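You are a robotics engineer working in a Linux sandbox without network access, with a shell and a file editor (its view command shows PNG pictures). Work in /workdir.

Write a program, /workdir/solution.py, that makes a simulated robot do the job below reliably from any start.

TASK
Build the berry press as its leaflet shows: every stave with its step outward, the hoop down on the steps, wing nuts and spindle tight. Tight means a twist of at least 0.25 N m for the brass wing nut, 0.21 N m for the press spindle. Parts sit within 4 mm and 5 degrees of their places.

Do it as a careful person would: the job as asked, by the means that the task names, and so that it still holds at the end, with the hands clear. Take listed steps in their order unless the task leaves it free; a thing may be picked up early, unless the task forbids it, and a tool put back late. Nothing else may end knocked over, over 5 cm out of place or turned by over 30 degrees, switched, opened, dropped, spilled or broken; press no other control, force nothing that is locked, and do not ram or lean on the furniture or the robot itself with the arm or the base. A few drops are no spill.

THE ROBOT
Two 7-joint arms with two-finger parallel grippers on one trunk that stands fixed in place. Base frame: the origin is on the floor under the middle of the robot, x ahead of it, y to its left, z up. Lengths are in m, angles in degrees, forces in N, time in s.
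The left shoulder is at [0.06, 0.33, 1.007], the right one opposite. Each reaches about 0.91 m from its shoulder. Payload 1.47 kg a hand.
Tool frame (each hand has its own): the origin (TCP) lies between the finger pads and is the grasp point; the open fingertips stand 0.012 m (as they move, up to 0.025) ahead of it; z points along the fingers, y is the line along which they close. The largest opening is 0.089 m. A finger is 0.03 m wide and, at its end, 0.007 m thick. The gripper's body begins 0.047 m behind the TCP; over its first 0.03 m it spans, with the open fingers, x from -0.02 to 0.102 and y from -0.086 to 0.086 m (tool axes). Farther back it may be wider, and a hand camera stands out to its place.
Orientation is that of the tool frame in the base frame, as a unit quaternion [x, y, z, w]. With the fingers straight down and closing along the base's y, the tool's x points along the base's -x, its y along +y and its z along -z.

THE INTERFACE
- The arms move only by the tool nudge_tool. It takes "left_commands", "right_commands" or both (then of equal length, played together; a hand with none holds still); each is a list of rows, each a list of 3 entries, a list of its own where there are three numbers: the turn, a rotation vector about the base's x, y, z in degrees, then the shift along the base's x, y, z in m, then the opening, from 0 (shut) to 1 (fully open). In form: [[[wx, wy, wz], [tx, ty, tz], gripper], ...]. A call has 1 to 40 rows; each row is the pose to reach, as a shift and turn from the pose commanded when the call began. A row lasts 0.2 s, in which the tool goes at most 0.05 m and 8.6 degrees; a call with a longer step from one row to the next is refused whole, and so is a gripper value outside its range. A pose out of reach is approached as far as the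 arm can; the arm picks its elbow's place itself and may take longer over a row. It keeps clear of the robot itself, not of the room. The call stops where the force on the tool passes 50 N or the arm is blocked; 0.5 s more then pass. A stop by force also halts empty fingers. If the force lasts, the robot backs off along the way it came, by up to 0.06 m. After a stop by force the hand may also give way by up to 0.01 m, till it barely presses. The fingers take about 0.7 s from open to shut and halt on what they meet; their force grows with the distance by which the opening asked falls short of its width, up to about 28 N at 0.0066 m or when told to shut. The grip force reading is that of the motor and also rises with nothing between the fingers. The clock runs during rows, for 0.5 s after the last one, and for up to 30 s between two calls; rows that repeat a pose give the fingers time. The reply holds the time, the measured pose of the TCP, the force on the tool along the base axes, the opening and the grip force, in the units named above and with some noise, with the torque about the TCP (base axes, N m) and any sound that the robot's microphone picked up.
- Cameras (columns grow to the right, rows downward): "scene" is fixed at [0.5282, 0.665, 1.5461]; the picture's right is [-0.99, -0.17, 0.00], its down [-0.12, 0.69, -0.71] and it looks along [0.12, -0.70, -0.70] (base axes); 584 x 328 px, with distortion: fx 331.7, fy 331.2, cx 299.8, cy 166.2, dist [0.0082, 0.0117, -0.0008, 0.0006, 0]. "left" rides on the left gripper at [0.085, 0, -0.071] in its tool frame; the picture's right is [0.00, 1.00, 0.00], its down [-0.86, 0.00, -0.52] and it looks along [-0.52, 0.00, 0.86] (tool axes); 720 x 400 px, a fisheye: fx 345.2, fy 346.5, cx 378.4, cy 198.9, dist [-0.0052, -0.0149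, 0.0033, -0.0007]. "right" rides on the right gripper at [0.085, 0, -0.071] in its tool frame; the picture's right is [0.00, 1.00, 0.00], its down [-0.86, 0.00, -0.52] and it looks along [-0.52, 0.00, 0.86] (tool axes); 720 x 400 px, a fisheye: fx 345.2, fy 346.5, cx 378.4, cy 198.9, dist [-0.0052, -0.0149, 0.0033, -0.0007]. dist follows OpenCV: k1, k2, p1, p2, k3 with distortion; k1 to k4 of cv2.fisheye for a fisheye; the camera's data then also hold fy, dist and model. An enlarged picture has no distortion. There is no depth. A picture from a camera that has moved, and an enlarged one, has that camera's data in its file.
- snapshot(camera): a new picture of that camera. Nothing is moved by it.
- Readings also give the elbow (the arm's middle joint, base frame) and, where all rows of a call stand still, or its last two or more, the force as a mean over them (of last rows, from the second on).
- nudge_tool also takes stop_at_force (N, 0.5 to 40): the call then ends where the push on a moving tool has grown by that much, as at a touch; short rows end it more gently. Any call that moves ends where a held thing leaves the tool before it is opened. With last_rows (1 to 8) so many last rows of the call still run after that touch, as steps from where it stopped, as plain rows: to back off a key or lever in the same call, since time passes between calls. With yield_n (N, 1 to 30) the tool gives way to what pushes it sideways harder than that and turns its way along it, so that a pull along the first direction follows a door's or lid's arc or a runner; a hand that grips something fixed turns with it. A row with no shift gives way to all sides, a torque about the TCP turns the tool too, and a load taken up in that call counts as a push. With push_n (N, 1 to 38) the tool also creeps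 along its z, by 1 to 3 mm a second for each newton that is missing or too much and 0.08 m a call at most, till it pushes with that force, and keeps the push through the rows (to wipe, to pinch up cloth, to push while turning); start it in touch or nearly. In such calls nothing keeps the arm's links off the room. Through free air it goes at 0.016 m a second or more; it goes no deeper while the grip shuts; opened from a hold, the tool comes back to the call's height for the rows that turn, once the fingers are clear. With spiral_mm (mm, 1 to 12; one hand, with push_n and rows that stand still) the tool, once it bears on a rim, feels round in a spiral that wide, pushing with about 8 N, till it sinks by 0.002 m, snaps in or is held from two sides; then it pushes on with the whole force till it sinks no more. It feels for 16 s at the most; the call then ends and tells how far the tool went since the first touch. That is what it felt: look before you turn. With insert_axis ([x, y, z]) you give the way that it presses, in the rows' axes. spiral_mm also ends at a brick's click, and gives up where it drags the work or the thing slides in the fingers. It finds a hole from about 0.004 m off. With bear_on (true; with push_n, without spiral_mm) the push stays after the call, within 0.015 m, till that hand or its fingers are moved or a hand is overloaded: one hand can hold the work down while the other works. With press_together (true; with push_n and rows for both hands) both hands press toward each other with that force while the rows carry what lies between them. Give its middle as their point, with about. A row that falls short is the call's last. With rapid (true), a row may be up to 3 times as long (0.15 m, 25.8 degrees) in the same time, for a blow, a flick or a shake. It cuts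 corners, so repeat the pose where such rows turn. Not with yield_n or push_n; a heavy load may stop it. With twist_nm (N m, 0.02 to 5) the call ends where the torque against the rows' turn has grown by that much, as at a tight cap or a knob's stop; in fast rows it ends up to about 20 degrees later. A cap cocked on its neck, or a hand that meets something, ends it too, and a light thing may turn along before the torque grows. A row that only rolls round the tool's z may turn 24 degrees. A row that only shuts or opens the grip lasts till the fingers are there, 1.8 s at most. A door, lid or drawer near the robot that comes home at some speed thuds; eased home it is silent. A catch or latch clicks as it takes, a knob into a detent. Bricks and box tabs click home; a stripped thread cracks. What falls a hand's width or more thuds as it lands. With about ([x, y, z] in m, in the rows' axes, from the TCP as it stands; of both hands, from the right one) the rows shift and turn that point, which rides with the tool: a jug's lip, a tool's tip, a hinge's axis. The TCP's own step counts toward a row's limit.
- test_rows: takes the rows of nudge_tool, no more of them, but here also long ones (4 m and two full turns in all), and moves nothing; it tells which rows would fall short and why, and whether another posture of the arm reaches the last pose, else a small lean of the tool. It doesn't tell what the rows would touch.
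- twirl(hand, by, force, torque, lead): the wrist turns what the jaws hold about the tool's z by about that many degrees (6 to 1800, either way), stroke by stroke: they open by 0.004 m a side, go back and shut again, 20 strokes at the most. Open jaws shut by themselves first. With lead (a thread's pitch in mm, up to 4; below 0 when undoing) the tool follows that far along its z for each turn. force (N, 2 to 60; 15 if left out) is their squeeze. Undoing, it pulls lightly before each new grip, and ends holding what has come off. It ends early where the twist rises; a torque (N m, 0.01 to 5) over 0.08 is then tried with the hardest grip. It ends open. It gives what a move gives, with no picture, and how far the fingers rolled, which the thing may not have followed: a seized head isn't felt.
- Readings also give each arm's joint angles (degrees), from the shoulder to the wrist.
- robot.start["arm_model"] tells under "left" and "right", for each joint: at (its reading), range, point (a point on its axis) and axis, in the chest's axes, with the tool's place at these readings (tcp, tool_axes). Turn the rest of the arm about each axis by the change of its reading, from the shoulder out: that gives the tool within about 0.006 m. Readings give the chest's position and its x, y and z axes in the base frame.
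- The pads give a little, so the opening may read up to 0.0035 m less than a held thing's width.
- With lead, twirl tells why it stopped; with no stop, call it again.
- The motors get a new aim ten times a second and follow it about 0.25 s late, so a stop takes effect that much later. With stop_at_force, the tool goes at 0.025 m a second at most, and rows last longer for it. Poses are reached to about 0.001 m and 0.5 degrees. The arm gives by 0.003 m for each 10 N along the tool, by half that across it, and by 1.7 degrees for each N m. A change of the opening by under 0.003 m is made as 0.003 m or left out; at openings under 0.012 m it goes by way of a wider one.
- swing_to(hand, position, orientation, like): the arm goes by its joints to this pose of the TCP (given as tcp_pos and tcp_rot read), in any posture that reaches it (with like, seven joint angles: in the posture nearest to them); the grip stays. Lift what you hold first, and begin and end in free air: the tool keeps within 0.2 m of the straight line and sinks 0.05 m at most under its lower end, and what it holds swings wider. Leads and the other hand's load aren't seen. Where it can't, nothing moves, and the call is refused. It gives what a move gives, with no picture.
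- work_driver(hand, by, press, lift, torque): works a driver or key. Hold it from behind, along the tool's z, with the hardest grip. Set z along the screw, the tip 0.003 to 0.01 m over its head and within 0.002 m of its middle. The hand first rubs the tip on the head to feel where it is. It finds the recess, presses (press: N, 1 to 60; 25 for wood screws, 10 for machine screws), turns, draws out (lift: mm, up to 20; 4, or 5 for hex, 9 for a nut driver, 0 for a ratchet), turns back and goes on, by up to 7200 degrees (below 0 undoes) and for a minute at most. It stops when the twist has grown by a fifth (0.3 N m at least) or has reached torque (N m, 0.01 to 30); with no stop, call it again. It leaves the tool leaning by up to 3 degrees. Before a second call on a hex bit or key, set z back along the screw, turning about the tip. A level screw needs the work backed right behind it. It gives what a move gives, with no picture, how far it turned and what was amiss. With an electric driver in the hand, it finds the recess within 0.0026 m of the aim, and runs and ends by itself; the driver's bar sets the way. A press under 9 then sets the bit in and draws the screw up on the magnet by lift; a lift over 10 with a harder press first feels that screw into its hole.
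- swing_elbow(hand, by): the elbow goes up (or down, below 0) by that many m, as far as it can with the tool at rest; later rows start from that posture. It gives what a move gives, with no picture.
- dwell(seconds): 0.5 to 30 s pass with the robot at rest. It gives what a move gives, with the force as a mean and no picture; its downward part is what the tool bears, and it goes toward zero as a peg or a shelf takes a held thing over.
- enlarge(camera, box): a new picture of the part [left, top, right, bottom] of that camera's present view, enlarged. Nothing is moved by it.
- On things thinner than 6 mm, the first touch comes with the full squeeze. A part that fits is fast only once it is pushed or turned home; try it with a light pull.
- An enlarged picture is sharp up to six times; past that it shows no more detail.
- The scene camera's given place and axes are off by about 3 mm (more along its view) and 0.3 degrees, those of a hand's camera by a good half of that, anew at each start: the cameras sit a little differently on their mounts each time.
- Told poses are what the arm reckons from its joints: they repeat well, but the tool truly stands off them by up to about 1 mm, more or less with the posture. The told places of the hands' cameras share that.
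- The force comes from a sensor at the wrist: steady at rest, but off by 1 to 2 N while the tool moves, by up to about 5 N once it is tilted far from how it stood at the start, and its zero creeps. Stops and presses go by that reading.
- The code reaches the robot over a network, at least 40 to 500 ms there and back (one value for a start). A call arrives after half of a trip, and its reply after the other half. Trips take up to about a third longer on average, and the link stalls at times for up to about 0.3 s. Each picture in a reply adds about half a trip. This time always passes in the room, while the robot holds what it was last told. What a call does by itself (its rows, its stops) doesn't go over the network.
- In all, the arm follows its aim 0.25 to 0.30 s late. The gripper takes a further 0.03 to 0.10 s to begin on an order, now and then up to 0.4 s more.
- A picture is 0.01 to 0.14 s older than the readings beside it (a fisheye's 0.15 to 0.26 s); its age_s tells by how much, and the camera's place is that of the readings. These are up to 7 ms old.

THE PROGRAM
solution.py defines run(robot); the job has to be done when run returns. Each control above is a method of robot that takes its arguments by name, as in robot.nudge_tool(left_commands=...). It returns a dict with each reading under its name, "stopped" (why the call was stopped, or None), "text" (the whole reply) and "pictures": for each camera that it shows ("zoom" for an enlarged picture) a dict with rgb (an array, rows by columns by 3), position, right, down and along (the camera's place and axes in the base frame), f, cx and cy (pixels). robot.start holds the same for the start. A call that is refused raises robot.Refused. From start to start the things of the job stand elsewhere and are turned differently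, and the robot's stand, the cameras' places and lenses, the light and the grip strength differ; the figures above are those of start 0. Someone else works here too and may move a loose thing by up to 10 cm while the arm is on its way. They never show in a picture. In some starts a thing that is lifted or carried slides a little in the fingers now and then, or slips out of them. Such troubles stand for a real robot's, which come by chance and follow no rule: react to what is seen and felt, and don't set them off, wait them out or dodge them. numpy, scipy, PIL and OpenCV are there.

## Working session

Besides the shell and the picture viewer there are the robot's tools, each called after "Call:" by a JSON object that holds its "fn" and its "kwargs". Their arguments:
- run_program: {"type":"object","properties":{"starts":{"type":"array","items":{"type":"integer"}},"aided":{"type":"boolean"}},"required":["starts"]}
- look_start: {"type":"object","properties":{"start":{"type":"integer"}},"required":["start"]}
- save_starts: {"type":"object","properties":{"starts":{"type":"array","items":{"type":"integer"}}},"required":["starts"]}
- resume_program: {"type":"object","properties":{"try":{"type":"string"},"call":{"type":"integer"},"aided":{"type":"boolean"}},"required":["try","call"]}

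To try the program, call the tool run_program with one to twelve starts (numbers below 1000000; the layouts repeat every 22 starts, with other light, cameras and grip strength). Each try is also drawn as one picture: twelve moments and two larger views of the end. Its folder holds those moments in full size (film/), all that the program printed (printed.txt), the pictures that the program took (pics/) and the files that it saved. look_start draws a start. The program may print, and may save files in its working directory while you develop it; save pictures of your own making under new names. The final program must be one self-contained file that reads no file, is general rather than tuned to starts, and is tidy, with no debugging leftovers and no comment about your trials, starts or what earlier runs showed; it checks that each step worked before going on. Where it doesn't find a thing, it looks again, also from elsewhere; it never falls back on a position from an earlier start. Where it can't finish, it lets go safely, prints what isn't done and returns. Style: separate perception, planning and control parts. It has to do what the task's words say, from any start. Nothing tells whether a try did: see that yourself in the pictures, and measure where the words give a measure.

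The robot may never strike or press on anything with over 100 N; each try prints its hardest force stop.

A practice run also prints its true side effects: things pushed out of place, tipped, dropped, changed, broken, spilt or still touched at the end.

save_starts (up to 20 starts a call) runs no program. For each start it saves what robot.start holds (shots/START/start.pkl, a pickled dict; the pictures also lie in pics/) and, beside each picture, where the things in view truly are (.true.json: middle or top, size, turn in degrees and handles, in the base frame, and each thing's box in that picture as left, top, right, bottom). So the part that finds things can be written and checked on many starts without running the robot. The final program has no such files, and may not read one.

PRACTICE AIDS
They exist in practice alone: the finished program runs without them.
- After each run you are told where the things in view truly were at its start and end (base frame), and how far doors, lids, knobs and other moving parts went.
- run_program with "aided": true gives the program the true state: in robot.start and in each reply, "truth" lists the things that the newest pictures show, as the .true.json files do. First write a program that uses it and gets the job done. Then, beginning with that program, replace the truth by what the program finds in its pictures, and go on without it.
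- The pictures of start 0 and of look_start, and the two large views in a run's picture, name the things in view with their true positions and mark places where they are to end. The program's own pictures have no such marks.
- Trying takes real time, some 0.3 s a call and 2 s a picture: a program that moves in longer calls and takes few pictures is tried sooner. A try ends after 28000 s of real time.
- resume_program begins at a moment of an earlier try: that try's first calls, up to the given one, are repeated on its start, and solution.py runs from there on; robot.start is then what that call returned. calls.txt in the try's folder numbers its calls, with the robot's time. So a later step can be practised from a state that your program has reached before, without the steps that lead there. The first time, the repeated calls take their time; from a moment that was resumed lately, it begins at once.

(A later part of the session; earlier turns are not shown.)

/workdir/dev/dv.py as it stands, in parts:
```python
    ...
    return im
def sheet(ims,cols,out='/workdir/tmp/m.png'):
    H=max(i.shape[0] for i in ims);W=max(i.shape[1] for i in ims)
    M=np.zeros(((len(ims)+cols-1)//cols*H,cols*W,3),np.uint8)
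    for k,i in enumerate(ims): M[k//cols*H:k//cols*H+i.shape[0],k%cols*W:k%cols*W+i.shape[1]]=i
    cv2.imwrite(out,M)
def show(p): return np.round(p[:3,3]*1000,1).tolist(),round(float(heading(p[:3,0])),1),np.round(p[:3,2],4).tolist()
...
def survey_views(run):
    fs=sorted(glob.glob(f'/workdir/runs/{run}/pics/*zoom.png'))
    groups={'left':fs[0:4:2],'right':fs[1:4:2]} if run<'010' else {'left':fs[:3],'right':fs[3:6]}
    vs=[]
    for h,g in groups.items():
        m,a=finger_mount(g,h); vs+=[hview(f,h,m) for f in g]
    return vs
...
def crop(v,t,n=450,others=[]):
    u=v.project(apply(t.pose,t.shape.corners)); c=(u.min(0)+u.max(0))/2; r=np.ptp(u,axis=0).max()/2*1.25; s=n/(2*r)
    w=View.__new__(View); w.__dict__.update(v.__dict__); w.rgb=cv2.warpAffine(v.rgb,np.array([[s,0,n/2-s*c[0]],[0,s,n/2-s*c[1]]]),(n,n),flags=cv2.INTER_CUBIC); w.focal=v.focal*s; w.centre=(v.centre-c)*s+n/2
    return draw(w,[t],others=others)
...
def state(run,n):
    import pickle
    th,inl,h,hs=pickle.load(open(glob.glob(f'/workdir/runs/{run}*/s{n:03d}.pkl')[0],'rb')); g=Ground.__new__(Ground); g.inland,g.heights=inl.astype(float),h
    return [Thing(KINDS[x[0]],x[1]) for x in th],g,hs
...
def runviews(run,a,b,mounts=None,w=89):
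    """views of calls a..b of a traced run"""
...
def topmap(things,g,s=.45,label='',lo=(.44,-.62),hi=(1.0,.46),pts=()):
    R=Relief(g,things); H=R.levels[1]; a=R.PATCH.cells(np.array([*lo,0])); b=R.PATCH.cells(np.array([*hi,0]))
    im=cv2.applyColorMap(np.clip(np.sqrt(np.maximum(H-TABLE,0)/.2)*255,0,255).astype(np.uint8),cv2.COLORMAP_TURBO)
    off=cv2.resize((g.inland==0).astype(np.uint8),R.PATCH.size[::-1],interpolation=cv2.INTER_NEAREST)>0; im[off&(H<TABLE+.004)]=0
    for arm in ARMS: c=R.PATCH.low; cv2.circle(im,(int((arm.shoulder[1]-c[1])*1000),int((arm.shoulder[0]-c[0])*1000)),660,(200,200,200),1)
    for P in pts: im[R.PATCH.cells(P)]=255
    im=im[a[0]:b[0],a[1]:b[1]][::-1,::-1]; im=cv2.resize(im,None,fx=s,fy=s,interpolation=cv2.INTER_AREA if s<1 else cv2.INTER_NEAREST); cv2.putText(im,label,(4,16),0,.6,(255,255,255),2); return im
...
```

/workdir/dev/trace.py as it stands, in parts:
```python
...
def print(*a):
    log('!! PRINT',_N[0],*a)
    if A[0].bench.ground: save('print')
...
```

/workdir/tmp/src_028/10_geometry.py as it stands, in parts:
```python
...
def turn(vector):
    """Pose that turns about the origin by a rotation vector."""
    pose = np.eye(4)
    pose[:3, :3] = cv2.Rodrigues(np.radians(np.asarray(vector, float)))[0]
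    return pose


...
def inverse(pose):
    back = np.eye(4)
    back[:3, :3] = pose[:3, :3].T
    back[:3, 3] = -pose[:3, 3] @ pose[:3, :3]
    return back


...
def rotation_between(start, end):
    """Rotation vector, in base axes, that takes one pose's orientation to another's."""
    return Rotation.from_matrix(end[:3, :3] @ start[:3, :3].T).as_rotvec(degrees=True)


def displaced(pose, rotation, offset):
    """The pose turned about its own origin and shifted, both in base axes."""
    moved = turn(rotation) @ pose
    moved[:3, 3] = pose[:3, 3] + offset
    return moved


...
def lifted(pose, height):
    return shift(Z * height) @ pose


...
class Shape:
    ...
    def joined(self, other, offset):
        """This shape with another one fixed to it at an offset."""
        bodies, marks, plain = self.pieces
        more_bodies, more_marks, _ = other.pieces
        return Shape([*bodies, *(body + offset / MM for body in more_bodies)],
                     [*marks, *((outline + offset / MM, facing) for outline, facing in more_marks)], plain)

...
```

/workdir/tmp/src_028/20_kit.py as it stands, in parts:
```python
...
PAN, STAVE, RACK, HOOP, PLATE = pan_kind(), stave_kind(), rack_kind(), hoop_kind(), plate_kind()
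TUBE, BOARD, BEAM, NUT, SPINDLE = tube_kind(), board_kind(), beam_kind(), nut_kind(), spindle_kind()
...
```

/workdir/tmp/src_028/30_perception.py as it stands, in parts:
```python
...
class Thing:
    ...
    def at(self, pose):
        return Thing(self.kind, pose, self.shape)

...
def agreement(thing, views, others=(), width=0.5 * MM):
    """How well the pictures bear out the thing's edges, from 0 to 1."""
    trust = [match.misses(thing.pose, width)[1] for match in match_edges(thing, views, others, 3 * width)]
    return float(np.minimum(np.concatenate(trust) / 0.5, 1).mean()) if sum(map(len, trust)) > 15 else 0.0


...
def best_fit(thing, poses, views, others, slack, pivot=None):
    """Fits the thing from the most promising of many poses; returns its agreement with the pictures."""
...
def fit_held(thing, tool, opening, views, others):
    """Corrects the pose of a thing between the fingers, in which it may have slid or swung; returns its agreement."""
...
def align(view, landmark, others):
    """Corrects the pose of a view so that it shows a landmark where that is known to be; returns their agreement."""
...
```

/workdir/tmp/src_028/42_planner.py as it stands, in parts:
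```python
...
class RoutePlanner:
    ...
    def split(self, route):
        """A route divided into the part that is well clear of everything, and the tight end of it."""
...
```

```bash
cd /workdir && cat > dev/ov.py <<'E'
import cv2,numpy as np,sys,glob
# ov.py RUN scale n1 n2 ... : overlays of a run in a grid, 2 tiles wide (or COLS)
import os
R=glob.glob('/workdir/runs/'+sys.argv[1]+'*')[0]; s=float(sys.argv[2]); T=[]
for n in sys.argv[3:]:
    for f in sorted(glob.glob(R+'/o%s*.jpg'%n)):
        im=cv2.imread(f)
        for k in range(im.shape[1]//720):
            t=im[:,k*720:k*720+720].copy(); cv2.putText(t,f.split('/')[-1][1:-4],(8,30),0,1,(255,255,0),2); T.append(t)
c=int(os.environ.get('COLS',3))
while len(T)%c: T.append(T[0]*0)
cv2.imwrite('/workdir/tmp/m.png',cv2.resize(np.vstack([np.hstack(T[i:i+c]) for i in range(0,len(T),c)]),None,fx=s,fy=s,interpolation=cv2.INTER_AREA))
E
python dev/ov.py 028_start118 0.65 462 469 479 485_track 511
```

```text
(no output)
```

View /workdir/tmp/m.png

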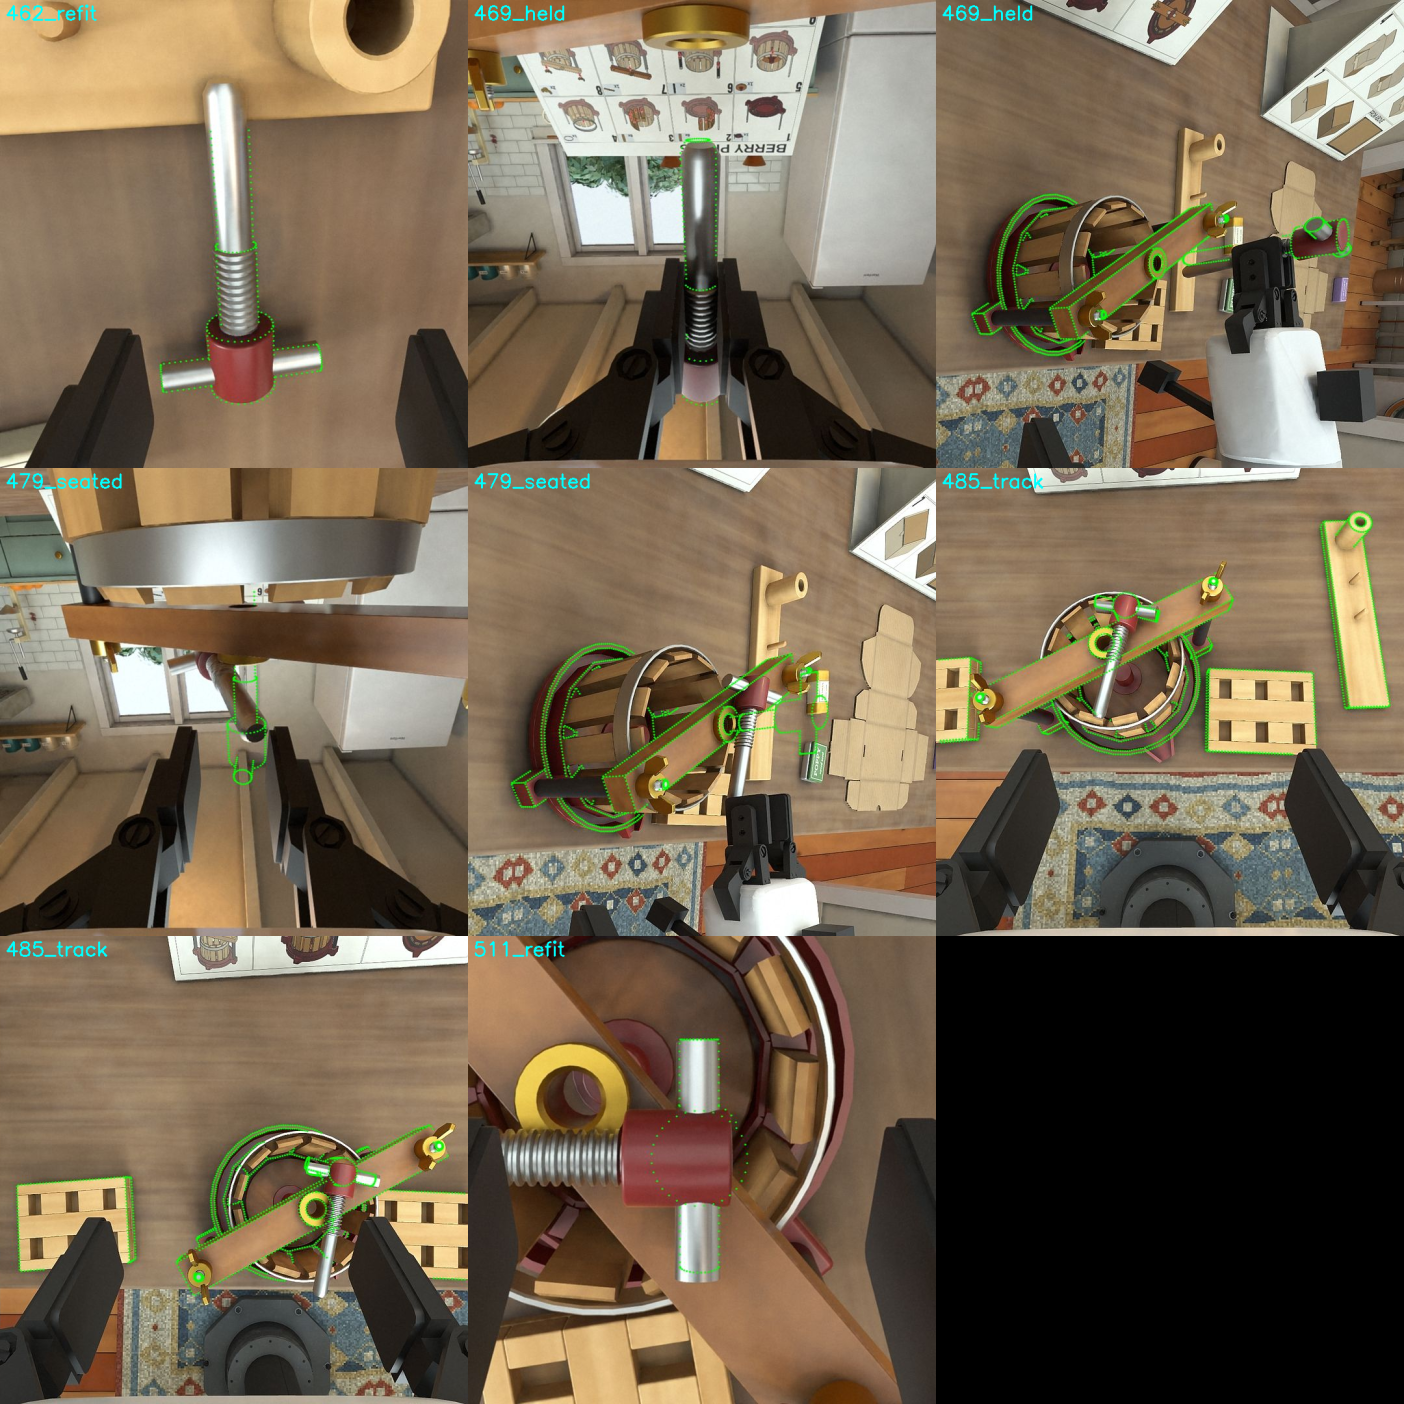

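```bash
cd /workdir && export OMP_NUM_THREADS=1 && sed -n 60,87p dev/dv.py; sed -n '95,256p' src/10_geometry.py
```

```text
CAMERA = frame([0.085, 0, -0.071], [-0.856, 0, -0.517], [-0.517, 0, 0.856])
def told_cam(h):
    t=CAMERA.copy(); t[:3,3]=[.0844,.0004,-.071] if h=='left' else [.0841,-.0013,-.0711]; return t
def finger_mount(files,h):
    vs=[View(pic(f),np.eye(4)) for f in files]; told=told_cam(h)
    for v in vs: v.pose=told
    t=Thing(None,np.eye(4),fingertips_shape()); a=fit_pose(t,vs,reach=6*MM,slack=(5,5,5,.05,.05,.05),finest=.15*MM)
    return inverse(told)@inverse(t.pose)@told,a
def hview(f,h,m,w=89):
    v=View(pic(f),m); v.fingers=[Thing(None,v.told@inverse(told_cam(h)),gripper_shape(w))]; return v
def survey_views(run):
    fs=sorted(glob.glob(f'/workdir/runs/{run}/pics/*zoom.png'))
    groups={'left':fs[0:4:2],'right':fs[1:4:2]} if run<'010' else {'left':fs[:3],'right':fs[3:6]}
    vs=[]
    for h,g in groups.items():
        m,a=finger_mount(g,h); vs+=[hview(f,h,m) for f in g]
    return vs
SURVEYS=[r.split('/')[-1] for r in sorted(glob.glob('/workdir/runs/009*')+glob.glob('/workdir/runs/01[012]*')) if len(glob.glob(r+'/pics/*zoom.png'))>=4]
def crop(v,t,n=450,others=[]):
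    u=v.project(apply(t.pose,t.shape.corners)); c=(u.min(0)+u.max(0))/2; r=np.ptp(u,axis=0).max()/2*1.25; s=n/(2*r)
    w=View.__new__(View); w.__dict__.update(v.__dict__); w.rgb=cv2.warpAffine(v.rgb,np.array([[s,0,n/2-s*c[0]],[0,s,n/2-s*c[1]]]),(n,n),flags=cv2.INTER_CUBIC); w.focal=v.focal*s; w.centre=(v.centre-c)*s+n/2
    return draw(w,[t],others=others)
KINDS={k.name:k for k in (PAN,STAVE,RACK,HOOP,PLATE,TUBE,BOARD,BEAM,NUT,SPINDLE)}
def world(run):
    import pickle
    th,inl,h=pickle.load(open(f'/workdir/tmp/w_{run}.pkl','rb')); g=Ground.__new__(Ground); g.inland,g.heights=inl,h
    return [Thing(KINDS[n],p) for n,p in th],g
ARMS=[Arm('left',[0,0,1.007]),Arm('right',[0,0,1.007])]
def heading(vector):
    return np.degrees(np.arctan2(vector[1], vector[0]))


def angle_between(first, second):
    return np.degrees(np.arccos(np.clip(unit(first) @ unit(second), -1, 1)))


def wrapped(angle, period=360):
    return (angle + period / 2) % period - period / 2


def ramp(value, zero, one):
    return np.clip((value - zero) / (one - zero), 0, 1)


def levelled(pose):
    """The pose with its z axis set upright."""
    return frame(pose[:3, 3], pose[:3, 1], Z)


def circle(radius, z=0.0, sides=32, phase=0.0):
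    angles = np.radians(phase + np.arange(sides) * 360 / sides)
    return np.column_stack([radius * np.cos(angles), radius * np.sin(angles), np.full(sides, z)])


def lathe(*profile):
    """Corners of a round body about the z axis, from (radius, z) pairs."""
    return np.vstack([circle(radius, z) for radius, z in profile])


def cylinder(radius, low, high):
    return lathe((radius, low), (radius, high))


def box(xs, ys, zs):
    return np.array(list(itertools.product(xs, ys, zs)), float)


def wall(inner, outer, low, high, sides, phase=0.0):
    """The convex pieces of a ring about the z axis."""
    rings = [circle(radius, z, sides, phase) for radius in (inner, outer) for z in (low, high)]
    return [np.vstack([ring[[k - 1, k]] for ring in rings]) for k in range(sides)]


def disc(radius):
    return cv2.getStructuringElement(cv2.MORPH_ELLIPSE, (2 * radius + 1,) * 2)


def in_line(centres, radii, points, eye):
    """For each of some balls, which of the points lie on a line of sight that goes through it."""
    toward = centres - eye
    return (toward ** 2).sum(1)[:, None] - (toward @ unit(points - eye).T) ** 2 < radii[:, None] ** 2


class Solid:
    """A convex body: its face planes, its edges with the normals on either side, and its surface triangles."""

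    def __init__(self, corners):
        hull = ConvexHull(corners)
        self.corners = corners[hull.vertices]
        self.centre = self.corners.mean(0)
        self.radius = norm(self.corners - self.centre, axis=1).max()
        self.planes = hull.equations[np.unique(hull.equations.round(6), axis=0, return_index=True)[1]]
        self.triangles = corners[hull.simplices]
        self.edges = []
        normals = hull.equations[:, :3]
        for face, neighbours in enumerate(hull.neighbors):
            for corner, other in enumerate(neighbours):
                if face < other and normals[face] @ normals[other] < 0.9999:
                    start, end = corners[np.delete(hull.simplices[face], corner)]
                    self.edges.append((start, end, normals[face], normals[other]))

    def distance(self, points):
        return (points @ self.planes[:, :3].T + self.planes[:, 3]).max(1)

    def hides(self, points, eye, margin):
        """Whether the body, grown by the margin, lies between each point and the eye."""
        at_point = points @ self.planes[:, :3].T + self.planes[:, 3] - margin
        slope = self.planes[:, :3] @ eye + self.planes[:, 3] - margin - at_point
        crossing = -at_point / np.where(slope == 0, 1e-12, slope)
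        enter = np.where(slope < 0, crossing, 0).max(1)
        leave = np.where(slope >= 0, crossing, 1).min(1)
        return np.maximum(enter, 0) < np.minimum(leave, 1)


class Shape:
    """A rigid part: convex bodies plus marks, which are closed outlines on a face. Sizes are given in millimetres.

    `points` are spaced along its edges for matching with pictures, `skin` over its surface for keeping clear of it.
    Bodies listed as `plain` take up room but show no edge worth matching.
    """

    def __init__(self, bodies, marks=(), plain=(), spacing=3.0, pores=2.0):
        self.pieces = bodies, marks, plain
        self.solids = [Solid(np.asarray(corners, float) * MM) for corners in [*bodies, *plain]]
        samples = []
        for solid in self.solids[:len(bodies)]:
            own = np.vstack([self._sample(*edge, spacing * MM) for edge in solid.edges])
            for other in self.solids:
                if other is not solid:
                    own = own[other.distance(own[:, :3]) > 1e-5]
            samples.append(own)
        for outline, facing in marks:
            samples += [self._sample(start * MM, end * MM, facing, -facing * 0, spacing * MM)
                        for start, end in zip(outline, np.roll(outline, -1, 0))]
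        self.points, self.tangents, self.normals, self.other_normals = np.split(np.vstack(samples), 4, axis=1)
        self.sharp = (self.normals * self.other_normals).sum(1) < 0.8
        self.corners = np.vstack([solid.corners for solid in self.solids])
        self.centres = np.array([solid.centre for solid in self.solids])
        self.radii = np.array([solid.radius for solid in self.solids])
        self.middle = (self.corners.min(0) + self.corners.max(0)) / 2
        self.radius = norm(self.corners - self.middle, axis=1).max()
        self.skin = self._cover(pores * MM)

    @staticmethod
    def _sample(start, end, normal, other_normal, spacing):
        count = max(1, int(round(norm(end - start) / spacing)))
        points = start + (np.arange(count)[:, None] + 0.5) / count * (end - start)
        return np.hstack([points, np.tile([*unit(end - start), *normal, *other_normal], (count, 1))])

    def _cover(self, spacing):
        points = [self.corners]
        for a, b, c in np.vstack([solid.triangles for solid in self.solids]):
            steps = np.linspace(0, 1, int(max(norm(b - a), norm(c - a)) / spacing) + 2)
            u, v = (grid.reshape(-1, 1) for grid in np.meshgrid(steps, steps))
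            points.append((a + u * (b - a) + v * (c - a))[(u + v)[:, 0] < 1.001])
        points = np.vstack(points)
        return points[np.unique(np.round(points / spacing) @ [1, 1e3, 1e6], return_index=True)[1]]

    def joined(self, other, offset):
        """This shape with another one fixed to it at an offset."""
        bodies, marks, plain = self.pieces
        more_bodies, more_marks, _ = other.pieces
        return Shape([*bodies, *(body + offset / MM for body in more_bodies)],
                     [*marks, *((outline + offset / MM, facing) for outline, facing in more_marks)], plain)

    def distance(self, points):
        return np.min([solid.distance(points) for solid in self.solids], axis=0)

    def contains(self, points):
        """Whether any of the points lies inside."""
        near = (points ** 2).sum(1) - 2 * self.centres @ points.T < (self.radii ** 2 - (self.centres ** 2).sum(1))[:, None]
        return any((solid.distance(points[within]) < 0).any() for solid, within in zip(self.solids, near))

    def outline(self, eye):
        """Which edge points make a contour or a crease for an eye in the part's frame."""
        sight = eye - self.points
        first, second = (self.normals * sight).sum(1) > 0, (self.other_normals * sight).sum(1) > 0
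        seen = np.flatnonzero((first != second) | (self.sharp & first))
        return seen[~self.hides(self.points[seen], eye, -0.05 * MM)]

    def hides(self, points, eye, margin):
        hidden = np.zeros(len(points), bool)
        behind = in_line(self.centres, self.radii + 2 * abs(margin), points, eye)
        for k in np.flatnonzero(behind.any(1)):
            near = behind[k] & ~hidden
            if near.any() and self.solids[k].distance(eye[None])[0] > margin:
                hidden[near] = self.solids[k].hides(points[near], eye, margin)
        return hidden
```

```bash
cd /workdir && export OMP_NUM_THREADS=1 && for d in runs/02*; do n=$(ls $d/kept 2>/dev/null | wc -l); [ $n -gt 0 ] && echo -n "${d##*/}:$n "; done; echo; cat > tmp/t2.py <<'E'
exec(open('dev/dv.py').read())
run='028_start118'
th,g,hs=state(run,460)
th[0].shape=PAN.shape.joined(BEAM.shape,Z*.129)
sp=[t for t in th if t.kind is SPINDLE][0]; p0=sp.pose
th0,_,_=state(run,458); print('survey',show([t for t in th0 if t.kind is SPINDLE][0].pose))
v=runviews(run,460,462)
for vs in (v[:1],v[1:],v):
    t=sp.at([t for t in th0 if t.kind is SPINDLE][0].pose); o=[x for x in th if x is not sp]
    pose=t.pose; pitched=[displaced(pose, pitch * np.cross(Z, pose[:3, 2]), 0) for pitch in (0, -4, 4)]
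    s=best_fit(t,[pose @ turn(2 * Z * roll) for pose in pitched for roll in np.arange(-12,13,4)],vs,o,(4,4,1.5,5,5,5)); print(s,show(t.pose),t.pose[2,0])
true=t.pose
tool=v[1].fingers[0].pose; tool=lifted(tool,-.0601)
hold=inverse(tool)@true; bad=inverse(tool)@p0
print('hold err',rotation_between(bad,hold),(hold-bad)[:3,3]*1000)
w=runviews(run,468,469); w[1].fingers.append(w[0].fingers[0]); T=w[0].fingers[0].pose
sp.pose=T@bad; print(align(w[1],th[0],th))
for h in (bad,hold):
    sp.pose=T@h; s=fit_held(sp,T,.0133,w,th); print(s,[agreement(sp,[x],th) for x in w],show(sp.pose))
    ims=[crop(x,sp,others=th) for x in w]+globals().get('ims',[])
sheet(ims,4)
E
python tmp/t2.py
```

```text
026_start103:26 026_start110:26 026_start76:26 026_start86:32 027_start104:250 027_start108:260 027_start125:272 027_start132:276 027_start154:256 027_start89:312 027_start90:274 027_start91:268 027_start99:268 028_start111:266 028_start112:262 028_start114:250 028_start115:234 028_start116:260 028_start117:262 028_start118:320 028_start119:266 028_start120:256 
survey ([806.8, -368.3, 752.7], -178.6, [0.0254, -0.9963, -0.082])
0.71319580500541 ([806.2, -368.5, 752.3], -178.6, [0.0256, -0.9988, -0.0415]) -0.0241195711639621
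0.7160456984603424 ([806.0, -368.9, 752.0], -178.5, [0.0287, -0.9987, -0.0415]) -0.06019517034846627
0.7227941514461268 ([806.1, -368.6, 752.4], -178.5, [0.0284, -0.9984, -0.0497]) -0.048706421964506655
hold err [-2.80942369  7.38437741  0.46035923] [-1.12181396  0.05321713 -0.38733795]
0.8263266835913974
0.7788353878150344 [0.8962424105246725, 0.7159387685062997] ([612.2, 55.0, 1006.3], -101.9, [0.0946, -0.0046, 0.9955])
0.9343561882624867 [0.9565483058219101, 0.9223634782682528] ([611.6, 54.3, 1006.0], -101.7, [0.1351, -0.0139, 0.9907])
```

```bash
cd /workdir && sed -n '1,290p' src/42_planner.py
```

```text
class Relief:
    """The heights of everything on the table, grown by a series of margins (in millimetres)."""

    PATCH = Patch((0.3, -0.75), (1.1, 0.65), MM)
    MARGINS = (0, 1, 2, 3, 5, 8, 12, 20)

    def __init__(self, ground, things):
        self.ground = ground
        heights = cv2.resize(ground.heights.astype(np.float32), self.PATCH.size[::-1], interpolation=cv2.INTER_NEAREST)
        for thing in things:
            points = apply(thing.pose, thing.shape.skin)
            np.maximum.at(heights, self.PATCH.cells(points), points[:, 2].astype(np.float32))
        self.levels = {0: heights}
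        for less, margin in zip(self.MARGINS, self.MARGINS[1:]):
            heights = cv2.dilate(heights, disc(margin - less))
            self.levels[margin] = heights + 0.5 * MM + (margin - 0.5) * MM * ramp(heights - TABLE, 0.012, 0.06)

    def rise(self, points, margin):
        """How far the points have to rise to be clear by the margin."""
        return (self.levels[margin][self.PATCH.cells(points)] - points[:, 2]).max()

    def clearance(self, points):
        """The widest margin by which the points are clear; 0 if they are not."""
        cells, heights = np.ravel_multi_index(self.PATCH.cells(points), self.PATCH.size), points[:, 2]
        for margin in self.MARGINS[:0:-1]:
            within = self.levels[margin].take(cells) > heights
            if not within.any():
                return margin
            cells, heights = cells[within], heights[within]
        return 0


@functools.cache
def hand_points(width, opening):
    """Points on the gripper, in the tool frame, as it goes between two openings."""
    return np.vstack([gripper_shape(round(opening / MM)).skin, gripper_shape(round(width / MM)).points])


def load_points(shape, hold):
    """Points on a held part, in the tool frame, with room for it to slide in the fingers."""
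    points = apply(hold, shape.skin[::3])
    return np.vstack([points, points - 12 * MM * hold[:3, 2]])


def forearm_points(posture):
    """Points under the wrist and the forearm."""
    return np.vstack([circle(0.045, -0.05, 8) + point for point in np.linspace(posture.wrist, posture.elbow, 6)[:4]])


def is_sound(shape, hold, width):
    """Whether both pads, and nothing else of the hand, meet a part at an opening."""
    points = apply(hold, shape.skin)
    x, y, z = points.T
    y = y[(np.abs(x) < 14 * MM) & (z < fingertip(width) - 1.5 * MM) & (np.abs(y) < width / 2 + 2 * MM)]
    return len(y) > 0 and np.ptp(y) > width - 2.5 * MM and not gripper_shape(round(width / MM) + 2).contains(points)


HOVER = 25 * MM
Grasp = collections.namedtuple("Grasp", "tool width opening")
Transfer = collections.namedtuple("Transfer", "cost arm grasp start end approach retreat")


class GraspPlanner:
    """Chooses the arm and the grasp with which a part gets from where it is to one of the poses where it should be."""

    DEPTHS = ((9, 0), (14, 0.3), (5, 0.8), (2, 3))
    OFFSETS = ((0, 0), (-5, 0.6), (5, 0.6), (-9, 1.6), (9, 1.6))
    GAPS = ((14, 0), (7, 1.2))
    STEEPEST_PICK, STEEPEST_PUT = 65, 100
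    LEAST_CROWDING = 0.3
    VIEWING = 0.06

    def __init__(self, relief, arms, kind, entry, grips=None):
        """`entry` is the height from which the part is lowered."""
        self.relief, self.arms, self.kind, self.entry = relief, arms, kind, entry
        self.grips = grips or kind.grips
        choices = itertools.product(self.DEPTHS, self.OFFSETS, self.GAPS)
        self.variants = sorted((sum(cost for _, cost in choice), *(size * MM for size, _ in choice)) for choice in choices)

    def best(self, starts, ends, shunned=()):
        """The cheapest transfer, or None. Tool poses near the `shunned` ones cost extra."""
        best = Transfer(np.inf, *[None] * 6)
        starts = [start @ twin for start in starts for twin in self.kind.twins]
        for grip in self.grips:
            if grip.cost + 3 * self.LEAST_CROWDING < best.cost:
                best = self._improved(best, self._approaches(grip, starts, ends), grip.width, shunned)
        return best if best.arm else None

    def _improved(self, best, approaches, width, shunned):
        for cost, arm, basis, picks, puts in sorted(approaches, key=lambda a: a[3][0][0] + a[4][0][0]):
            for extra, depth, offset, gap in self.variants:
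                spare = best.cost - cost - extra
                if picks[0][0] + puts[0][0] + 2 * self.LEAST_CROWDING >= spare:
                    break
                grasp = Grasp(basis @ shift([offset, 0, depth - fingertip(width)]), width, width + gap)
                pick_cost, pick = self._roomiest(grasp, picks, spare - puts[0][0], shunned)
                put_cost, put = self._roomiest(grasp, puts, spare - pick_cost, shunned) if pick is not None else (0, None)
                approach = None if put is None else self._way_out(arm, grasp, pick, self.VIEWING)
                retreat = None if approach is None else self._way_out(arm, grasp, put, self.entry)
                if retreat is not None:
                    best = Transfer(cost + extra + pick_cost + put_cost, arm, grasp, pick, put, approach, retreat)
        return best

    def best_end(self, arm, grasp, ends):
        """The best of the poses in which to leave a part that is already held, or None."""
        tilts = [(angle_between(pose[:3, :3] @ grasp.tool[:3, 2], -Z), pose) for pose in ends]
        options = [(tilt, pose) for tilt, pose in tilts if tilt < self.STEEPEST_PUT]
        return self._roomiest(grasp, self._stances(arm, grasp.tool, options, self.entry), np.inf, ())[1]

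    def _approaches(self, grip, starts, ends):
        point, line, width, cost = grip
        for sign, angle in itertools.product((1, -1), np.arange(0, 360, 7.5)):
            basis = frame(point, sign * line, apply(turn(line * angle), -Y if abs(line[2]) > 0.9 else -Z))
            upper = [[(angle_between(pose[:3, :3] @ basis[:3, 2], -Z), pose) for pose in poses
                      if -pose[2, :3] @ basis[:3, 2] > np.cos(np.radians(limit)) and abs(pose[2, :3] @ line) < 0.45]
                     for poses, limit in ((starts, self.STEEPEST_PICK), (ends, self.STEEPEST_PUT))]
            usual = basis @ shift(Z * (self.DEPTHS[0][0] * MM - fingertip(width)))
            for arm in self.arms if all(upper) else ():
                picks = self._stances(arm, usual, upper[0], self.VIEWING)
                puts = picks and self._stances(arm, usual, upper[1], self.entry)
                if puts:
                    yield cost, arm, basis, picks, puts

    def _stances(self, arm, hold, options, rise):
        """Those of the part's poses at which the arm can hold it this way, with their costs, the cheapest first."""
        stances = []
        for tilt, pose in options:
            tool = pose @ hold
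            low = arm.posture(tool)
            high = low and arm.posture(lifted(tool, rise), low.joints[6])
            if high and self.relief.rise(forearm_points(low), 20) < 0:
                stances.append(((tilt / 40) ** 2 + 0.5 * max(low.strain, high.strain), pose))
        return sorted(stances, key=lambda stance: stance[0])

    def _roomiest(self, grasp, stances, limit, shunned):
        best = None
        for cost, pose in stances:
            if cost + self.LEAST_CROWDING >= limit:
                break
            tool = pose @ grasp.tool
            room = self.relief.clearance(apply(tool, hand_points(grasp.width, grasp.opening)))
            cost += 6 / room + sum(apart(tool, other) < 0.03 and norm(tool - other) < 0.3 for other in shunned) if room else np.inf
            if cost < limit:
                limit, best = cost, pose
        return limit, best

    def _way_out(self, arm, grasp, pose, rise):
        """The shift, in the tool frame, by which the open hand gets clear of the part; None if the grasp is not sound."""
        tool = pose @ grasp.tool
        if not (arm.posture(tool) and arm.posture(lifted(tool, rise)) and is_sound(self.kind.shape, inverse(grasp.tool), grasp.width)):
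            return None
        own = hand_points(grasp.width, grasp.opening)
        for direction in (tool[2, :3], -Z):
            steps = [tool @ shift(direction * length) for length in np.linspace(0, self.VIEWING, 5)]
            if arm.posture(steps[-1]) and not any(self._touches(step, grasp.opening, pose) or self.relief.rise(apply(step, own), 1) > 0 for step in steps):
                points = np.vstack([hand_points(grasp.width, grasp.width), load_points(self.kind.shape, inverse(grasp.tool))])
                free = self.kind is PAN or RoutePlanner(self.relief, arm, points).can_leave(lifted(tool, rise))
                return shift(direction * self.VIEWING) if free else None
        return None

    def _touches(self, tool, opening, pose):
        return gripper_shape(round(opening / MM)).contains(apply(inverse(tool) @ pose, self.kind.shape.skin))


def sweep(start, end, laps):
    """Poses from one tool pose to another that swing and roll the tool separately; `laps` adds full rolls."""
    def parts(pose):
        swing = unit(np.cross(-Z, pose[:3, 2])) * angle_between(-Z, pose[:3, 2])
        return np.array([*pose[:3, 3], *swing, heading((turn(-swing) @ pose)[:3, 0])])

    first, change = parts(start), parts(end) - parts(start)
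    change[6] = wrapped(change[6]) + 360 * laps
    count = int(max(norm(change[:3]) / 0.04, norm(change[3:]) / 7)) + 1
    blends = first + np.linspace(0, 1, count + 1)[1:, None] * change
    return [shift(blend[:3]) @ turn(blend[3:6]) @ tool_pose(Z * 0, blend[6]) for blend in blends]


class RoutePlanner:
    """Finds a way for a hand: up, across over everything, and down."""

    MARGINS = ((20, 12), (12, 5), (8, 2))

    def __init__(self, relief, arm, points):
        """`points` lie on the hand and on what it holds, in the tool frame."""
        self.relief, self.arm, self.points = relief, arm, points

    def best(self, start, end, roll):
        """Poses that lead from one tool pose, with the last joint at `roll`, to another; None if there is no way."""
        goal = self.arm.posture(end)
        if goal is None:
            return None
        rooms = [self.relief.clearance(apply(pose, self.points)) for pose in (start, end)]
        for (margin, tightest), inward, rise in itertools.product(self.MARGINS, (0, 0.05, 0.12), np.arange(0, 0.33, 0.015)):
            height = max(start[2, 3], end[2, 3]) + rise
            up, down = self._climb(start, height, inward), self._climb(end, height, inward)[::-1]
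            for across in sorted((sweep(up[-1], down[0], laps) for laps in (-1, 0, 1)), key=len)[:2]:
                legs = ([up[-1], *across], margin), (up, min(tightest, rooms[0])), (down, min(tightest, rooms[1]))
                if all(self._clear(*leg) for leg in legs) and abs(self._final_roll(up[1:] + across + down, roll) - goal.joints[6]) < 45:
                    return up[1:] + across + down[1:]
        return None

    def split(self, route):
        """A route divided into the part that is well clear of everything, and the tight end of it."""
        tail = [route[-1]]
        for count in range(len(route) - 1, 0, -1):
            for pose in interpolate(route[count], route[count - 1], 0.005):
                if self.relief.rise(apply(tail[-1], self.points), 12) <= 0:
                    return [*route[:count], tail[-1]], [*route[count:]] * (len(tail) > 1)
                tail.append(pose)
        return route[:1], route[1:]

    def way_up(self, pose):
        return self._climb(pose, pose[2, 3] + max(0, self.relief.rise(apply(pose, self.points), 12)) + 0.03, 0)

    def can_leave(self, pose):
        return self._clear(self.way_up(pose), min(3, self.relief.clearance(apply(pose, self.points))))

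    def _climb(self, pose, height, inward):
        """The corners of a way up that leans toward the shoulder where the arm would get too short."""
        corners, depth = [pose], pose[2, 3] - apply(pose, self.points)[:, 2].min()
        for level in np.linspace(pose[2, 3], height, int((height - pose[2, 3]) / 0.02) + 2)[1:]:
            lower, straight = pose, lifted(pose, level - pose[2, 3])
            pose = self.arm.leaned_into_reach(straight, depth)
            if not np.allclose(pose, straight):
                corners.append(lower)
        return [*corners, pose, shift(self.arm.inward(pose) * inward) @ pose]

    def _clear(self, poses, margin):
        steps = (pose for pair in zip(poses, poses[1:]) for pose in interpolate(*pair, 0.022, 8))
        return not margin or all(self.relief.rise(apply(pose, self.points), margin) <= 0 for pose in steps)

    def _final_roll(self, poses, roll):
        for pose in poses:
            posture = self.arm.posture(pose, roll)
            if posture is None or self.relief.rise(forearm_points(posture), 12) > 0:
                return np.inf
            roll = posture.joints[6]
        return roll


class DragPlanner:
    """Plans how the pan, too heavy to lift, is slid to where the hands reach all of it from above.

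    Drawn by a point off its middle, it swings in behind that point like a trailer.
    """

    FOOT_RADIUS = 0.1
    OUTLINE = np.vstack([circle(0.1), box((-0.126, 0.126), (-0.014, 0.014), [0])])

    def __init__(self, relief, arms, pan, staves):
        self.relief, self.arms, self.pan, self.staves = relief, arms, pan, staves

    def slid(self, pinch, pulls):
        """The poses of the pan after each of the straight pulls on a point of it."""
        lever = self.pan.pose[:3, :3] @ (pinch * [1, 1, 0])
        skew = np.radians(wrapped(heading(lever) - heading(pulls.T)))
        decay = np.exp(-norm(pulls, axis=1) * norm(lever) / (lever @ lever + self.FOOT_RADIUS ** 2))
        swings = turns(Z, np.degrees(2 * np.arctan(np.tan(skew / 2) * decay) - skew))
        poses = np.tile(self.pan.pose, (len(pulls), 1, 1))
        poses[:, :3, :3] = swings @ self.pan.pose[:3, :3]
        poses[:, :3, 3] += lever + pulls - swings @ lever
        return poses

    def awkwardness(self, poses):
        """For each pose of the pan, how far it is from easy reach and how much its rods crowd the staves in the racks."""
        def placed(points):
            return points @ poses[:, :3, :3].transpose(0, 2, 1) + poses[:, None, :3, 3]

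        def reach(points, arms):
            return np.min([norm((points - arm.shoulder)[..., :2], axis=2) for arm in arms], 0).max(1)

        rods, pockets = placed(RODS), placed(circle(POCKET_RADIUS, 0, 12))
        beyond = [reach(rods, self.arms[1:]) - 0.65, 4 * (reach(rods, self.arms) - 0.67), reach(pockets, self.arms) - 0.66]
        gaps = [norm(apply(inverse(stave.pose), rods)[..., :2] / [0.055, 0.09], axis=2) for stave in self.staves]
        inland = self.relief.ground.inland[Ground.PATCH.cells(placed(self.OUTLINE))].min(1)
        return (np.maximum(beyond, 0) ** 2).sum(0) / 0.03 ** 2 + sum(ramp(gap, 1.1, 0.7).sum(1) for gap in gaps) + 200 * ramp(inland, 0.012, 0)

    def best(self, arm):
        """A grasp and the poses through which it takes the pan; None where no pull is worth it."""
        pulls = box(np.arange(-0.26, 0.1, 0.008), np.arange(-0.16, 0.161, 0.01), [0])
        pulls = pulls[norm(pulls, axis=1) > 0.02]
        skin = PAN.shape.skin[(PAN.shape.skin[:, 2] < 0.008) & (norm(PAN.shape.skin, axis=1) > 0.085)] + 4 * MM * Z
        limit, best = self.awkwardness(self.pan.pose[None])[0] - 1.5, None
        options = [(self.awkwardness(self.slid(grip.point, pulls)) + 2 * norm(pulls, axis=1), grip) for grip in PAN.grips]
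        for costs, grip in sorted(options, key=lambda option: option[0].min()):
            for k in np.argsort(costs)[:(costs < limit).sum()]:
                way = self.slid(grip.point, np.linspace(0, pulls[k], int(norm(pulls[k]) / 0.008) + 2))
                if self.relief.rise(apply(way[-1], skin), 8) < 0 and all(self.relief.rise(apply(pose, skin), 2) < 0 for pose in way[:2:-1]):
                    transfer = GraspPlanner(self.relief, [arm], PAN, GraspPlanner.VIEWING, grips=[grip]).best([way[0]], [way[-1]])
                    if transfer and costs[k] + 0.2 * transfer.cost < limit:
```

```bash
cd /workdir && export OMP_NUM_THREADS=1 && grep "TRACK stave" runs/028_start115/log.txt | cut -c1-70; cat > tmp/t3.py <<'E'
exec(open('dev/dv.py').read())
run='028_start115'
sheet([topmap(*state(run,n)[:2],1,str(n),lo=(.44,-.2),hi=(1.,.52)) for n in (270,425)],2)
E
python tmp/t3.py
```

```text
    TRACK stave * (600.6 269.8 740.6 y0.0 t0.1) moved 0.6 0.2 -0.2 lik
    TRACK stave * (744.7 271.6 747.1 y92.6 t90.0) moved 91.5 -0.7 -46.
    TRACK stave * (639.1 269.9 747.0 y90.0 t90.0) moved 3.5 1.5 0.0 li
    TRACK stave * (675.8 270.5 747.0 y90.3 t90.0) moved -2.2 0.5 0.0 l
    TRACK stave * (639.4 270.9 747.0 y90.1 t90.0) moved 3.0 0.9 0.0 li
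    TRACK stave * (675.7 271.6 747.0 y90.2 t90.0) moved -2.8 0.8 0.0 l
    TRACK stave * (640.3 271.3 747.0 y90.1 t90.0) moved 3.6 -0.0 0.0 l
    TRACK stave * (676.9 270.5 747.0 y90.0 t90.0) moved -1.8 -0.4 0.0 
    TRACK stave * (640.4 270.4 747.0 y90.2 t90.0) moved 2.5 -0.1 0.0 l
    TRACK stave * (677.5 270.0 747.0 y90.1 t90.0) moved -1.5 -0.2 0.0 
    TRACK stave * (641.8 270.1 747.0 y90.1 t90.0) moved 3.2 0.9 0.0 li
    TRACK stave * (678.9 269.7 747.0 y90.1 t90.0) moved -1.9 -0.2 -0.0
    TRACK stave * (642.8 269.9 747.0 y90.1 t90.0) moved 3.3 0.5 0.0 li
    TRACK stave * (679.7 270.1 747.0 y90.1 t90.0) moved -2.3 0.3 -0.0 
    TRACK stave * (643.8 269.7 747.0 y90.0 t90.0) moved 3.5 0.2 0.0 li
    TRACK stave * (680.2 269.8 747.0 y90.1 t90.0) moved -2.5 0.4 0.0 l
```

View /workdir/tmp/m.png

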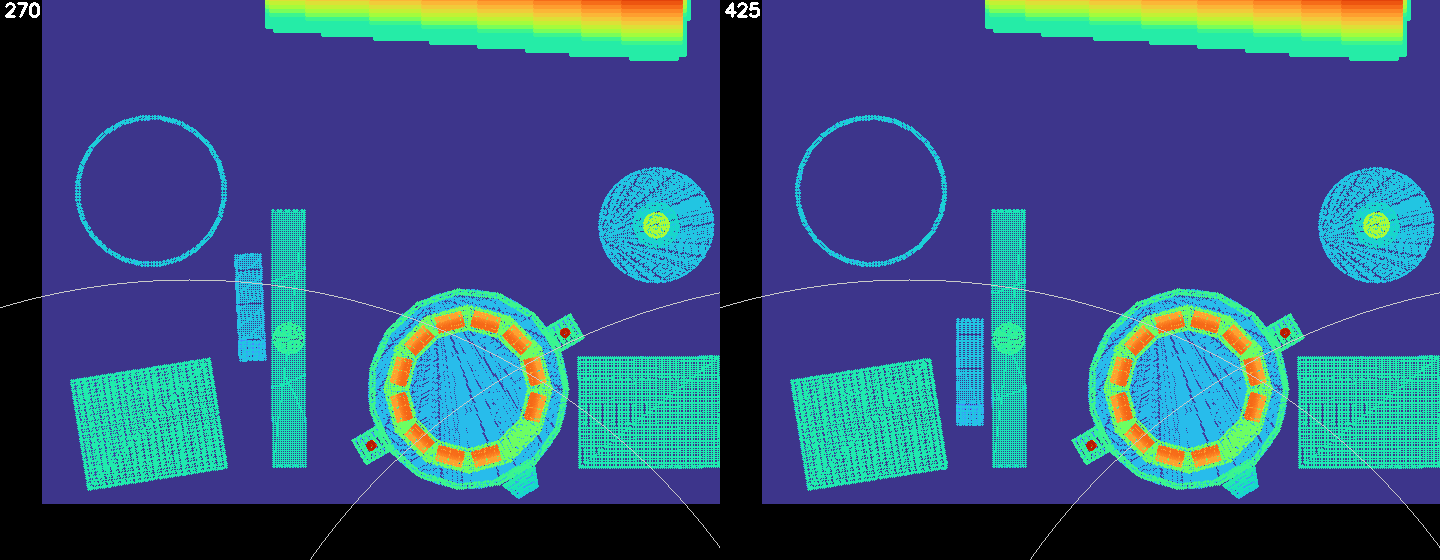

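```bash
cd /workdir && sed -n '290,360p' src/42_planner.py; cat src/40_arm.py
```

```text
                    if transfer and costs[k] + 0.2 * transfer.cost < limit:
                        limit, best = costs[k] + 0.2 * transfer.cost, (transfer, way)
                    break
        return best


def steady_rests(kind):
    """The ways in which a part can safely be left on the table, the handiest first. A wing nut rights itself from a slant."""
    slanted = [NUT.resting(turn(X * pitch)) for pitch in (0, 25, 90, 128)]
    return {TUBE: kind.rests[::-1], SPINDLE: kind.rests[1:2], NUT: slanted}.get(kind, kind.rests)


def unhandiness(relief, arm, spot):
    """How far a spot on the table is from an arm's easy reach, how crowded, and how near to the edge."""
    crowding = max(0, relief.rise(circle(0.03) + spot, 20)) + max(0, relief.rise(circle(0.06, 0.04) + spot, 20))
    return max(0.58, norm((spot - arm.shoulder)[:2])) + 2 * crowding + 2 * max(0, 0.1 - relief.ground.from_edge(spot))


def resting_places(part, rest, relief, arm, count):
    """For each of some free spots, the nearest and handiest first, the poses in which a part can be left there."""
    spots = [spot for spot in Patch((0.5, -0.55), (0.88, 0.4), 0.02).points(TABLE).reshape(-1, 3) if relief.ground.from_edge(spot) > 0.035]
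    skin, places = part.shape.skin[::5], {}
    for spot in sorted(spots, key=lambda spot: unhandiness(relief, arm, spot) + 0.4 * norm(spot - part.middle)):
        if len(places) < count and all(norm(spot - other) > 0.035 for other in places):
            poses = [shift(spot - TABLE * Z) @ turn(Z * yaw) @ rest for yaw in range(0, 360, 20)]
            poses = [pose for pose in poses if relief.ground.from_edge(apply(pose, part.shape.corners)) > 0 and relief.rise(apply(pose, skin), 12) < 2 * MM]
            if poses:
                places[tuple(spot)] = poses
    return list(places.values())


def plan_ferry(relief, arms, part, ends, entry, shunned):
    """A transfer to a free spot from which a part can go on to one of the ends, else just to a handier one; or None."""
    kind, fallback = part.kind, None
    arm = min(arms, key=lambda arm: norm(part.middle + ends[0][:3, 3] - 2 * arm.shoulder))
    for rest in steady_rests(kind):
        for poses in resting_places(part, rest, relief, arm, 5):
            poses = [pose for pose in poses if pose[0, 2] < 0.3 and norm(apply(pose - part.pose, kind.shape.middle)) > 0.03]
            first = GraspPlanner(relief, arms, kind, HOVER).best([part.pose], poses, shunned)
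            if first and GraspPlanner(relief, arms, kind, entry).best([first.end], ends):
                return first
            fallback = fallback or first
        if fallback:
            break
    return fallback


def plan_push(relief, arm, part):
    """The tool poses between which shut fingers push a part that cannot be grasped to a handier spot; or None."""
    skin, foot = apply(part.pose, part.shape.skin), np.array([*part.middle[:2], TABLE])
    touching = max(0, relief.rise(skin, 1)) + MM
    pushes = [bearing(angle) * length for angle in range(0, 360, 15) for length in (0.03, 0.06, 0.1)]
    for push in sorted(pushes, key=lambda push: unhandiness(relief, arm, foot + push) + 20 * max(0, relief.rise(skin + push, 12))):
        if relief.ground.from_edge(skin + push) < 0.02 or any(relief.rise(skin + step, 1) > touching for step in np.linspace(0, 1.2 * push, 20)):
            continue
        behind = unit(push) * (((skin - foot) @ unit(push)).min() - 0.016)
        for side in (1, -1):
            start = frame(foot + behind + Z * (fingertip(0) + 2 * HOVER), side * push, -Z)
            start = lifted(arm.leaned_into_reach(start, fingertip(0), 50), -2 * HOVER)
            steps = [shift(step) @ start for step in np.linspace(0, push + 0.009 * unit(push), 20)]
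            rise = max(relief.rise(apply(step, hand_points(MM, MM)), 3) for step in steps) + MM
            if TABLE + rise < skin[:, 2].max() - 7 * MM and arm.posture(steps[0]) and arm.posture(lifted(steps[-1], 2 * HOVER)):
                return lifted(steps[0], rise), lifted(steps[-1], rise)
    return None


# ======================================================================================================================
# Planning
# ======================================================================================================================

def turns(axis, angles):
    """Rotation matrices about one axis."""
    return Rotation.from_rotvec(np.outer(angles, axis), degrees=True).as_matrix()


def tool_pose(position, yaw=0.0, tilt=0.0):
    """Fingers down and the camera toward the given bearing; a tilt swings the fingers that way, too."""
    return shift(position) @ turn(Z * yaw) @ turn(-Y * tilt) @ turn(X * 180)


class Posture:
    def __init__(self, joints, strain, elbow, wrist):
        self.joints, self.strain, self.elbow, self.wrist = joints, strain, elbow, wrist


class Arm:
    """The kinematics of one arm."""

    UPPER = np.array([0.0525, 0, 0.293])
    FORE = np.array([-0.0775, 0, 0.3425])
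    HAND = np.array([-0.076, 0, 0.2468])
    ROLLS = np.arange(-168.0, 169, 4)
    UNROLL = turns(Z, -ROLLS - 180)
    STRAIGHT = 22.9
    LEAST_BEND = 17

    def __init__(self, side, chest):
        self.sign = 1 if side == "left" else -1
        self.shoulder = np.asarray(chest) + [0.06, 0.33 * self.sign, 0]

    def pose(self, joints):
        """The tool pose at the given joint angles."""
        first, second, third, elbow, twist, nod, roll = (turn(Y * angle if k % 2 else -Z * self.sign * angle) for k, angle in enumerate(joints))
        wrist = shift(self.shoulder) @ first @ second @ third @ shift(self.UPPER) @ elbow @ shift(self.FORE)
        return wrist @ twist @ nod @ shift(self.HAND) @ roll @ turn(Z * 180)

    def posture(self, pose, roll=None):
        """The easiest elbow-up posture for a tool pose, if need be with the last joint near `roll`; None if out of reach."""
        hands = pose[:3, :3] @ self.UNROLL
        reach = pose[:3, 3] - hands @ self.HAND - self.shoulder
        length, toward = norm(reach, axis=1), unit(reach)
        upper, fore = norm(self.UPPER), norm(self.FORE)
        bend = np.degrees(np.arccos(np.clip((length ** 2 - upper ** 2 - fore ** 2) / (2 * upper * fore), -1, 1)))
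        if bend.max() < self.LEAST_BEND:
            return None
        unbend = turns(Y, -bend - self.STRAIGHT)
        sine, _, cosine = unit(unbend @ self.UPPER + self.FORE).T
        hinge = hands[:, :, 1]
        along = (hinge * toward).sum(1)
        across = unit(hinge - along[:, None] * toward)
        share = -cosine * along / (np.abs(sine) * np.sqrt(1 - along ** 2) + 1e-9)
        possible = (np.abs(share) < 1) & (bend > self.LEAST_BEND) & (bend < 145)
        if roll is not None:
            possible &= np.abs(-self.sign * self.ROLLS - roll) < 70
        best = None
        for branch in (-1, 1):
            swivel = share[:, None] * across + branch * np.sqrt(np.abs(1 - share ** 2))[:, None] * np.cross(toward, across)
            forearm = cosine[:, None] * toward + np.abs(sine)[:, None] * swivel
            under = (toward - cosine[:, None] * forearm) / sine[:, None]
            elbow_axis = np.cross(forearm, under)
            twist = np.degrees(np.arctan2(-(hinge * under).sum(1), (hinge * elbow_axis).sum(1)))
            nod = np.degrees(np.arctan2(-(hands[:, :, 0] * forearm).sum(1), (hands[:, :, 2] * forearm).sum(1)))
            lean = np.degrees(np.arccos(np.clip((elbow_axis * unit(np.cross(Z, toward))).sum(1), -1, 1)))
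            strain = ((lean / 50) ** 2 + (twist / 90) ** 2 + (self.ROLLS / 150) ** 4 + (20 / (bend + 1e-6)) ** 3
                      + (twist / 45) ** 2 * np.exp(-(nod / 20) ** 2) + 3 * ramp(nod, 25, 0))
            strain[~possible | (lean > 75) | (np.abs(twist) > 140) | (nod < -85) | (nod > 160)] = np.inf
            k = strain.argmin()
            if strain[k] < (best.strain if best else np.inf):
                upper_arm = np.column_stack([under[k], elbow_axis[k], forearm[k]]) @ unbend[k]
                joints = np.array([*self._shoulder_angles(upper_arm), bend[k] + self.STRAIGHT, twist[k], nod[k], self.ROLLS[k]])
                joints[::2] *= -self.sign
                best = Posture(joints, strain[k], self.shoulder + upper_arm @ self.UPPER, self.shoulder + reach[k])
        return best

    def inward(self, pose):
        return unit((self.shoulder + 0.4 * X - pose[:3, 3]) * [1, 1, 0])

    def reaches(self, pose):
        return bool(self.posture(pose) or self.posture(shift(self.inward(pose) * 4 * MM) @ pose))

    def within_reach(self, pose):
        """The pose, drawn in toward the shoulder as far as it takes to reach it."""
        return next(filter(self.posture, (shift(self.inward(pose) * pull) @ pose for pull in np.arange(0, 0.3, 0.004))), pose)

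    def leaned_into_reach(self, pose, depth, most=20):
        """The pose, leaned toward the shoulder about a point `depth` under it as far as it takes to reach it."""
        pivot, axis = shift(pose[:3, 3] - Z * depth), np.cross(Z, unit((self.shoulder - pose[:3, 3]) * [1, 1, 0]))
        return next(filter(self.posture, (pivot @ turn(axis * lean) @ inverse(pivot) @ pose for lean in np.arange(0, most, 0.7))), pose)

    @staticmethod
    def _shoulder_angles(upper_arm):
        first, third = heading(upper_arm[:, 2]), heading(upper_arm[2] * [-1, 1, 0])
        second = angle_between(upper_arm[:, 2], Z)
        if abs(first) + abs(third) > 180:
            return wrapped(first + 180), -second, wrapped(third + 180)
        return first, second, third


def easiest(arms, poses):
    """The arm, and the one of the tool poses, at which there is the least strain."""
    def strain(choice):
        postures = [choice[0].posture(lifted(choice[1], height)) for height in (0, 0.05)]
        return sum(posture.strain if posture else 100 for posture in postures)

    return min(itertools.product(arms, poses), key=strain)
```

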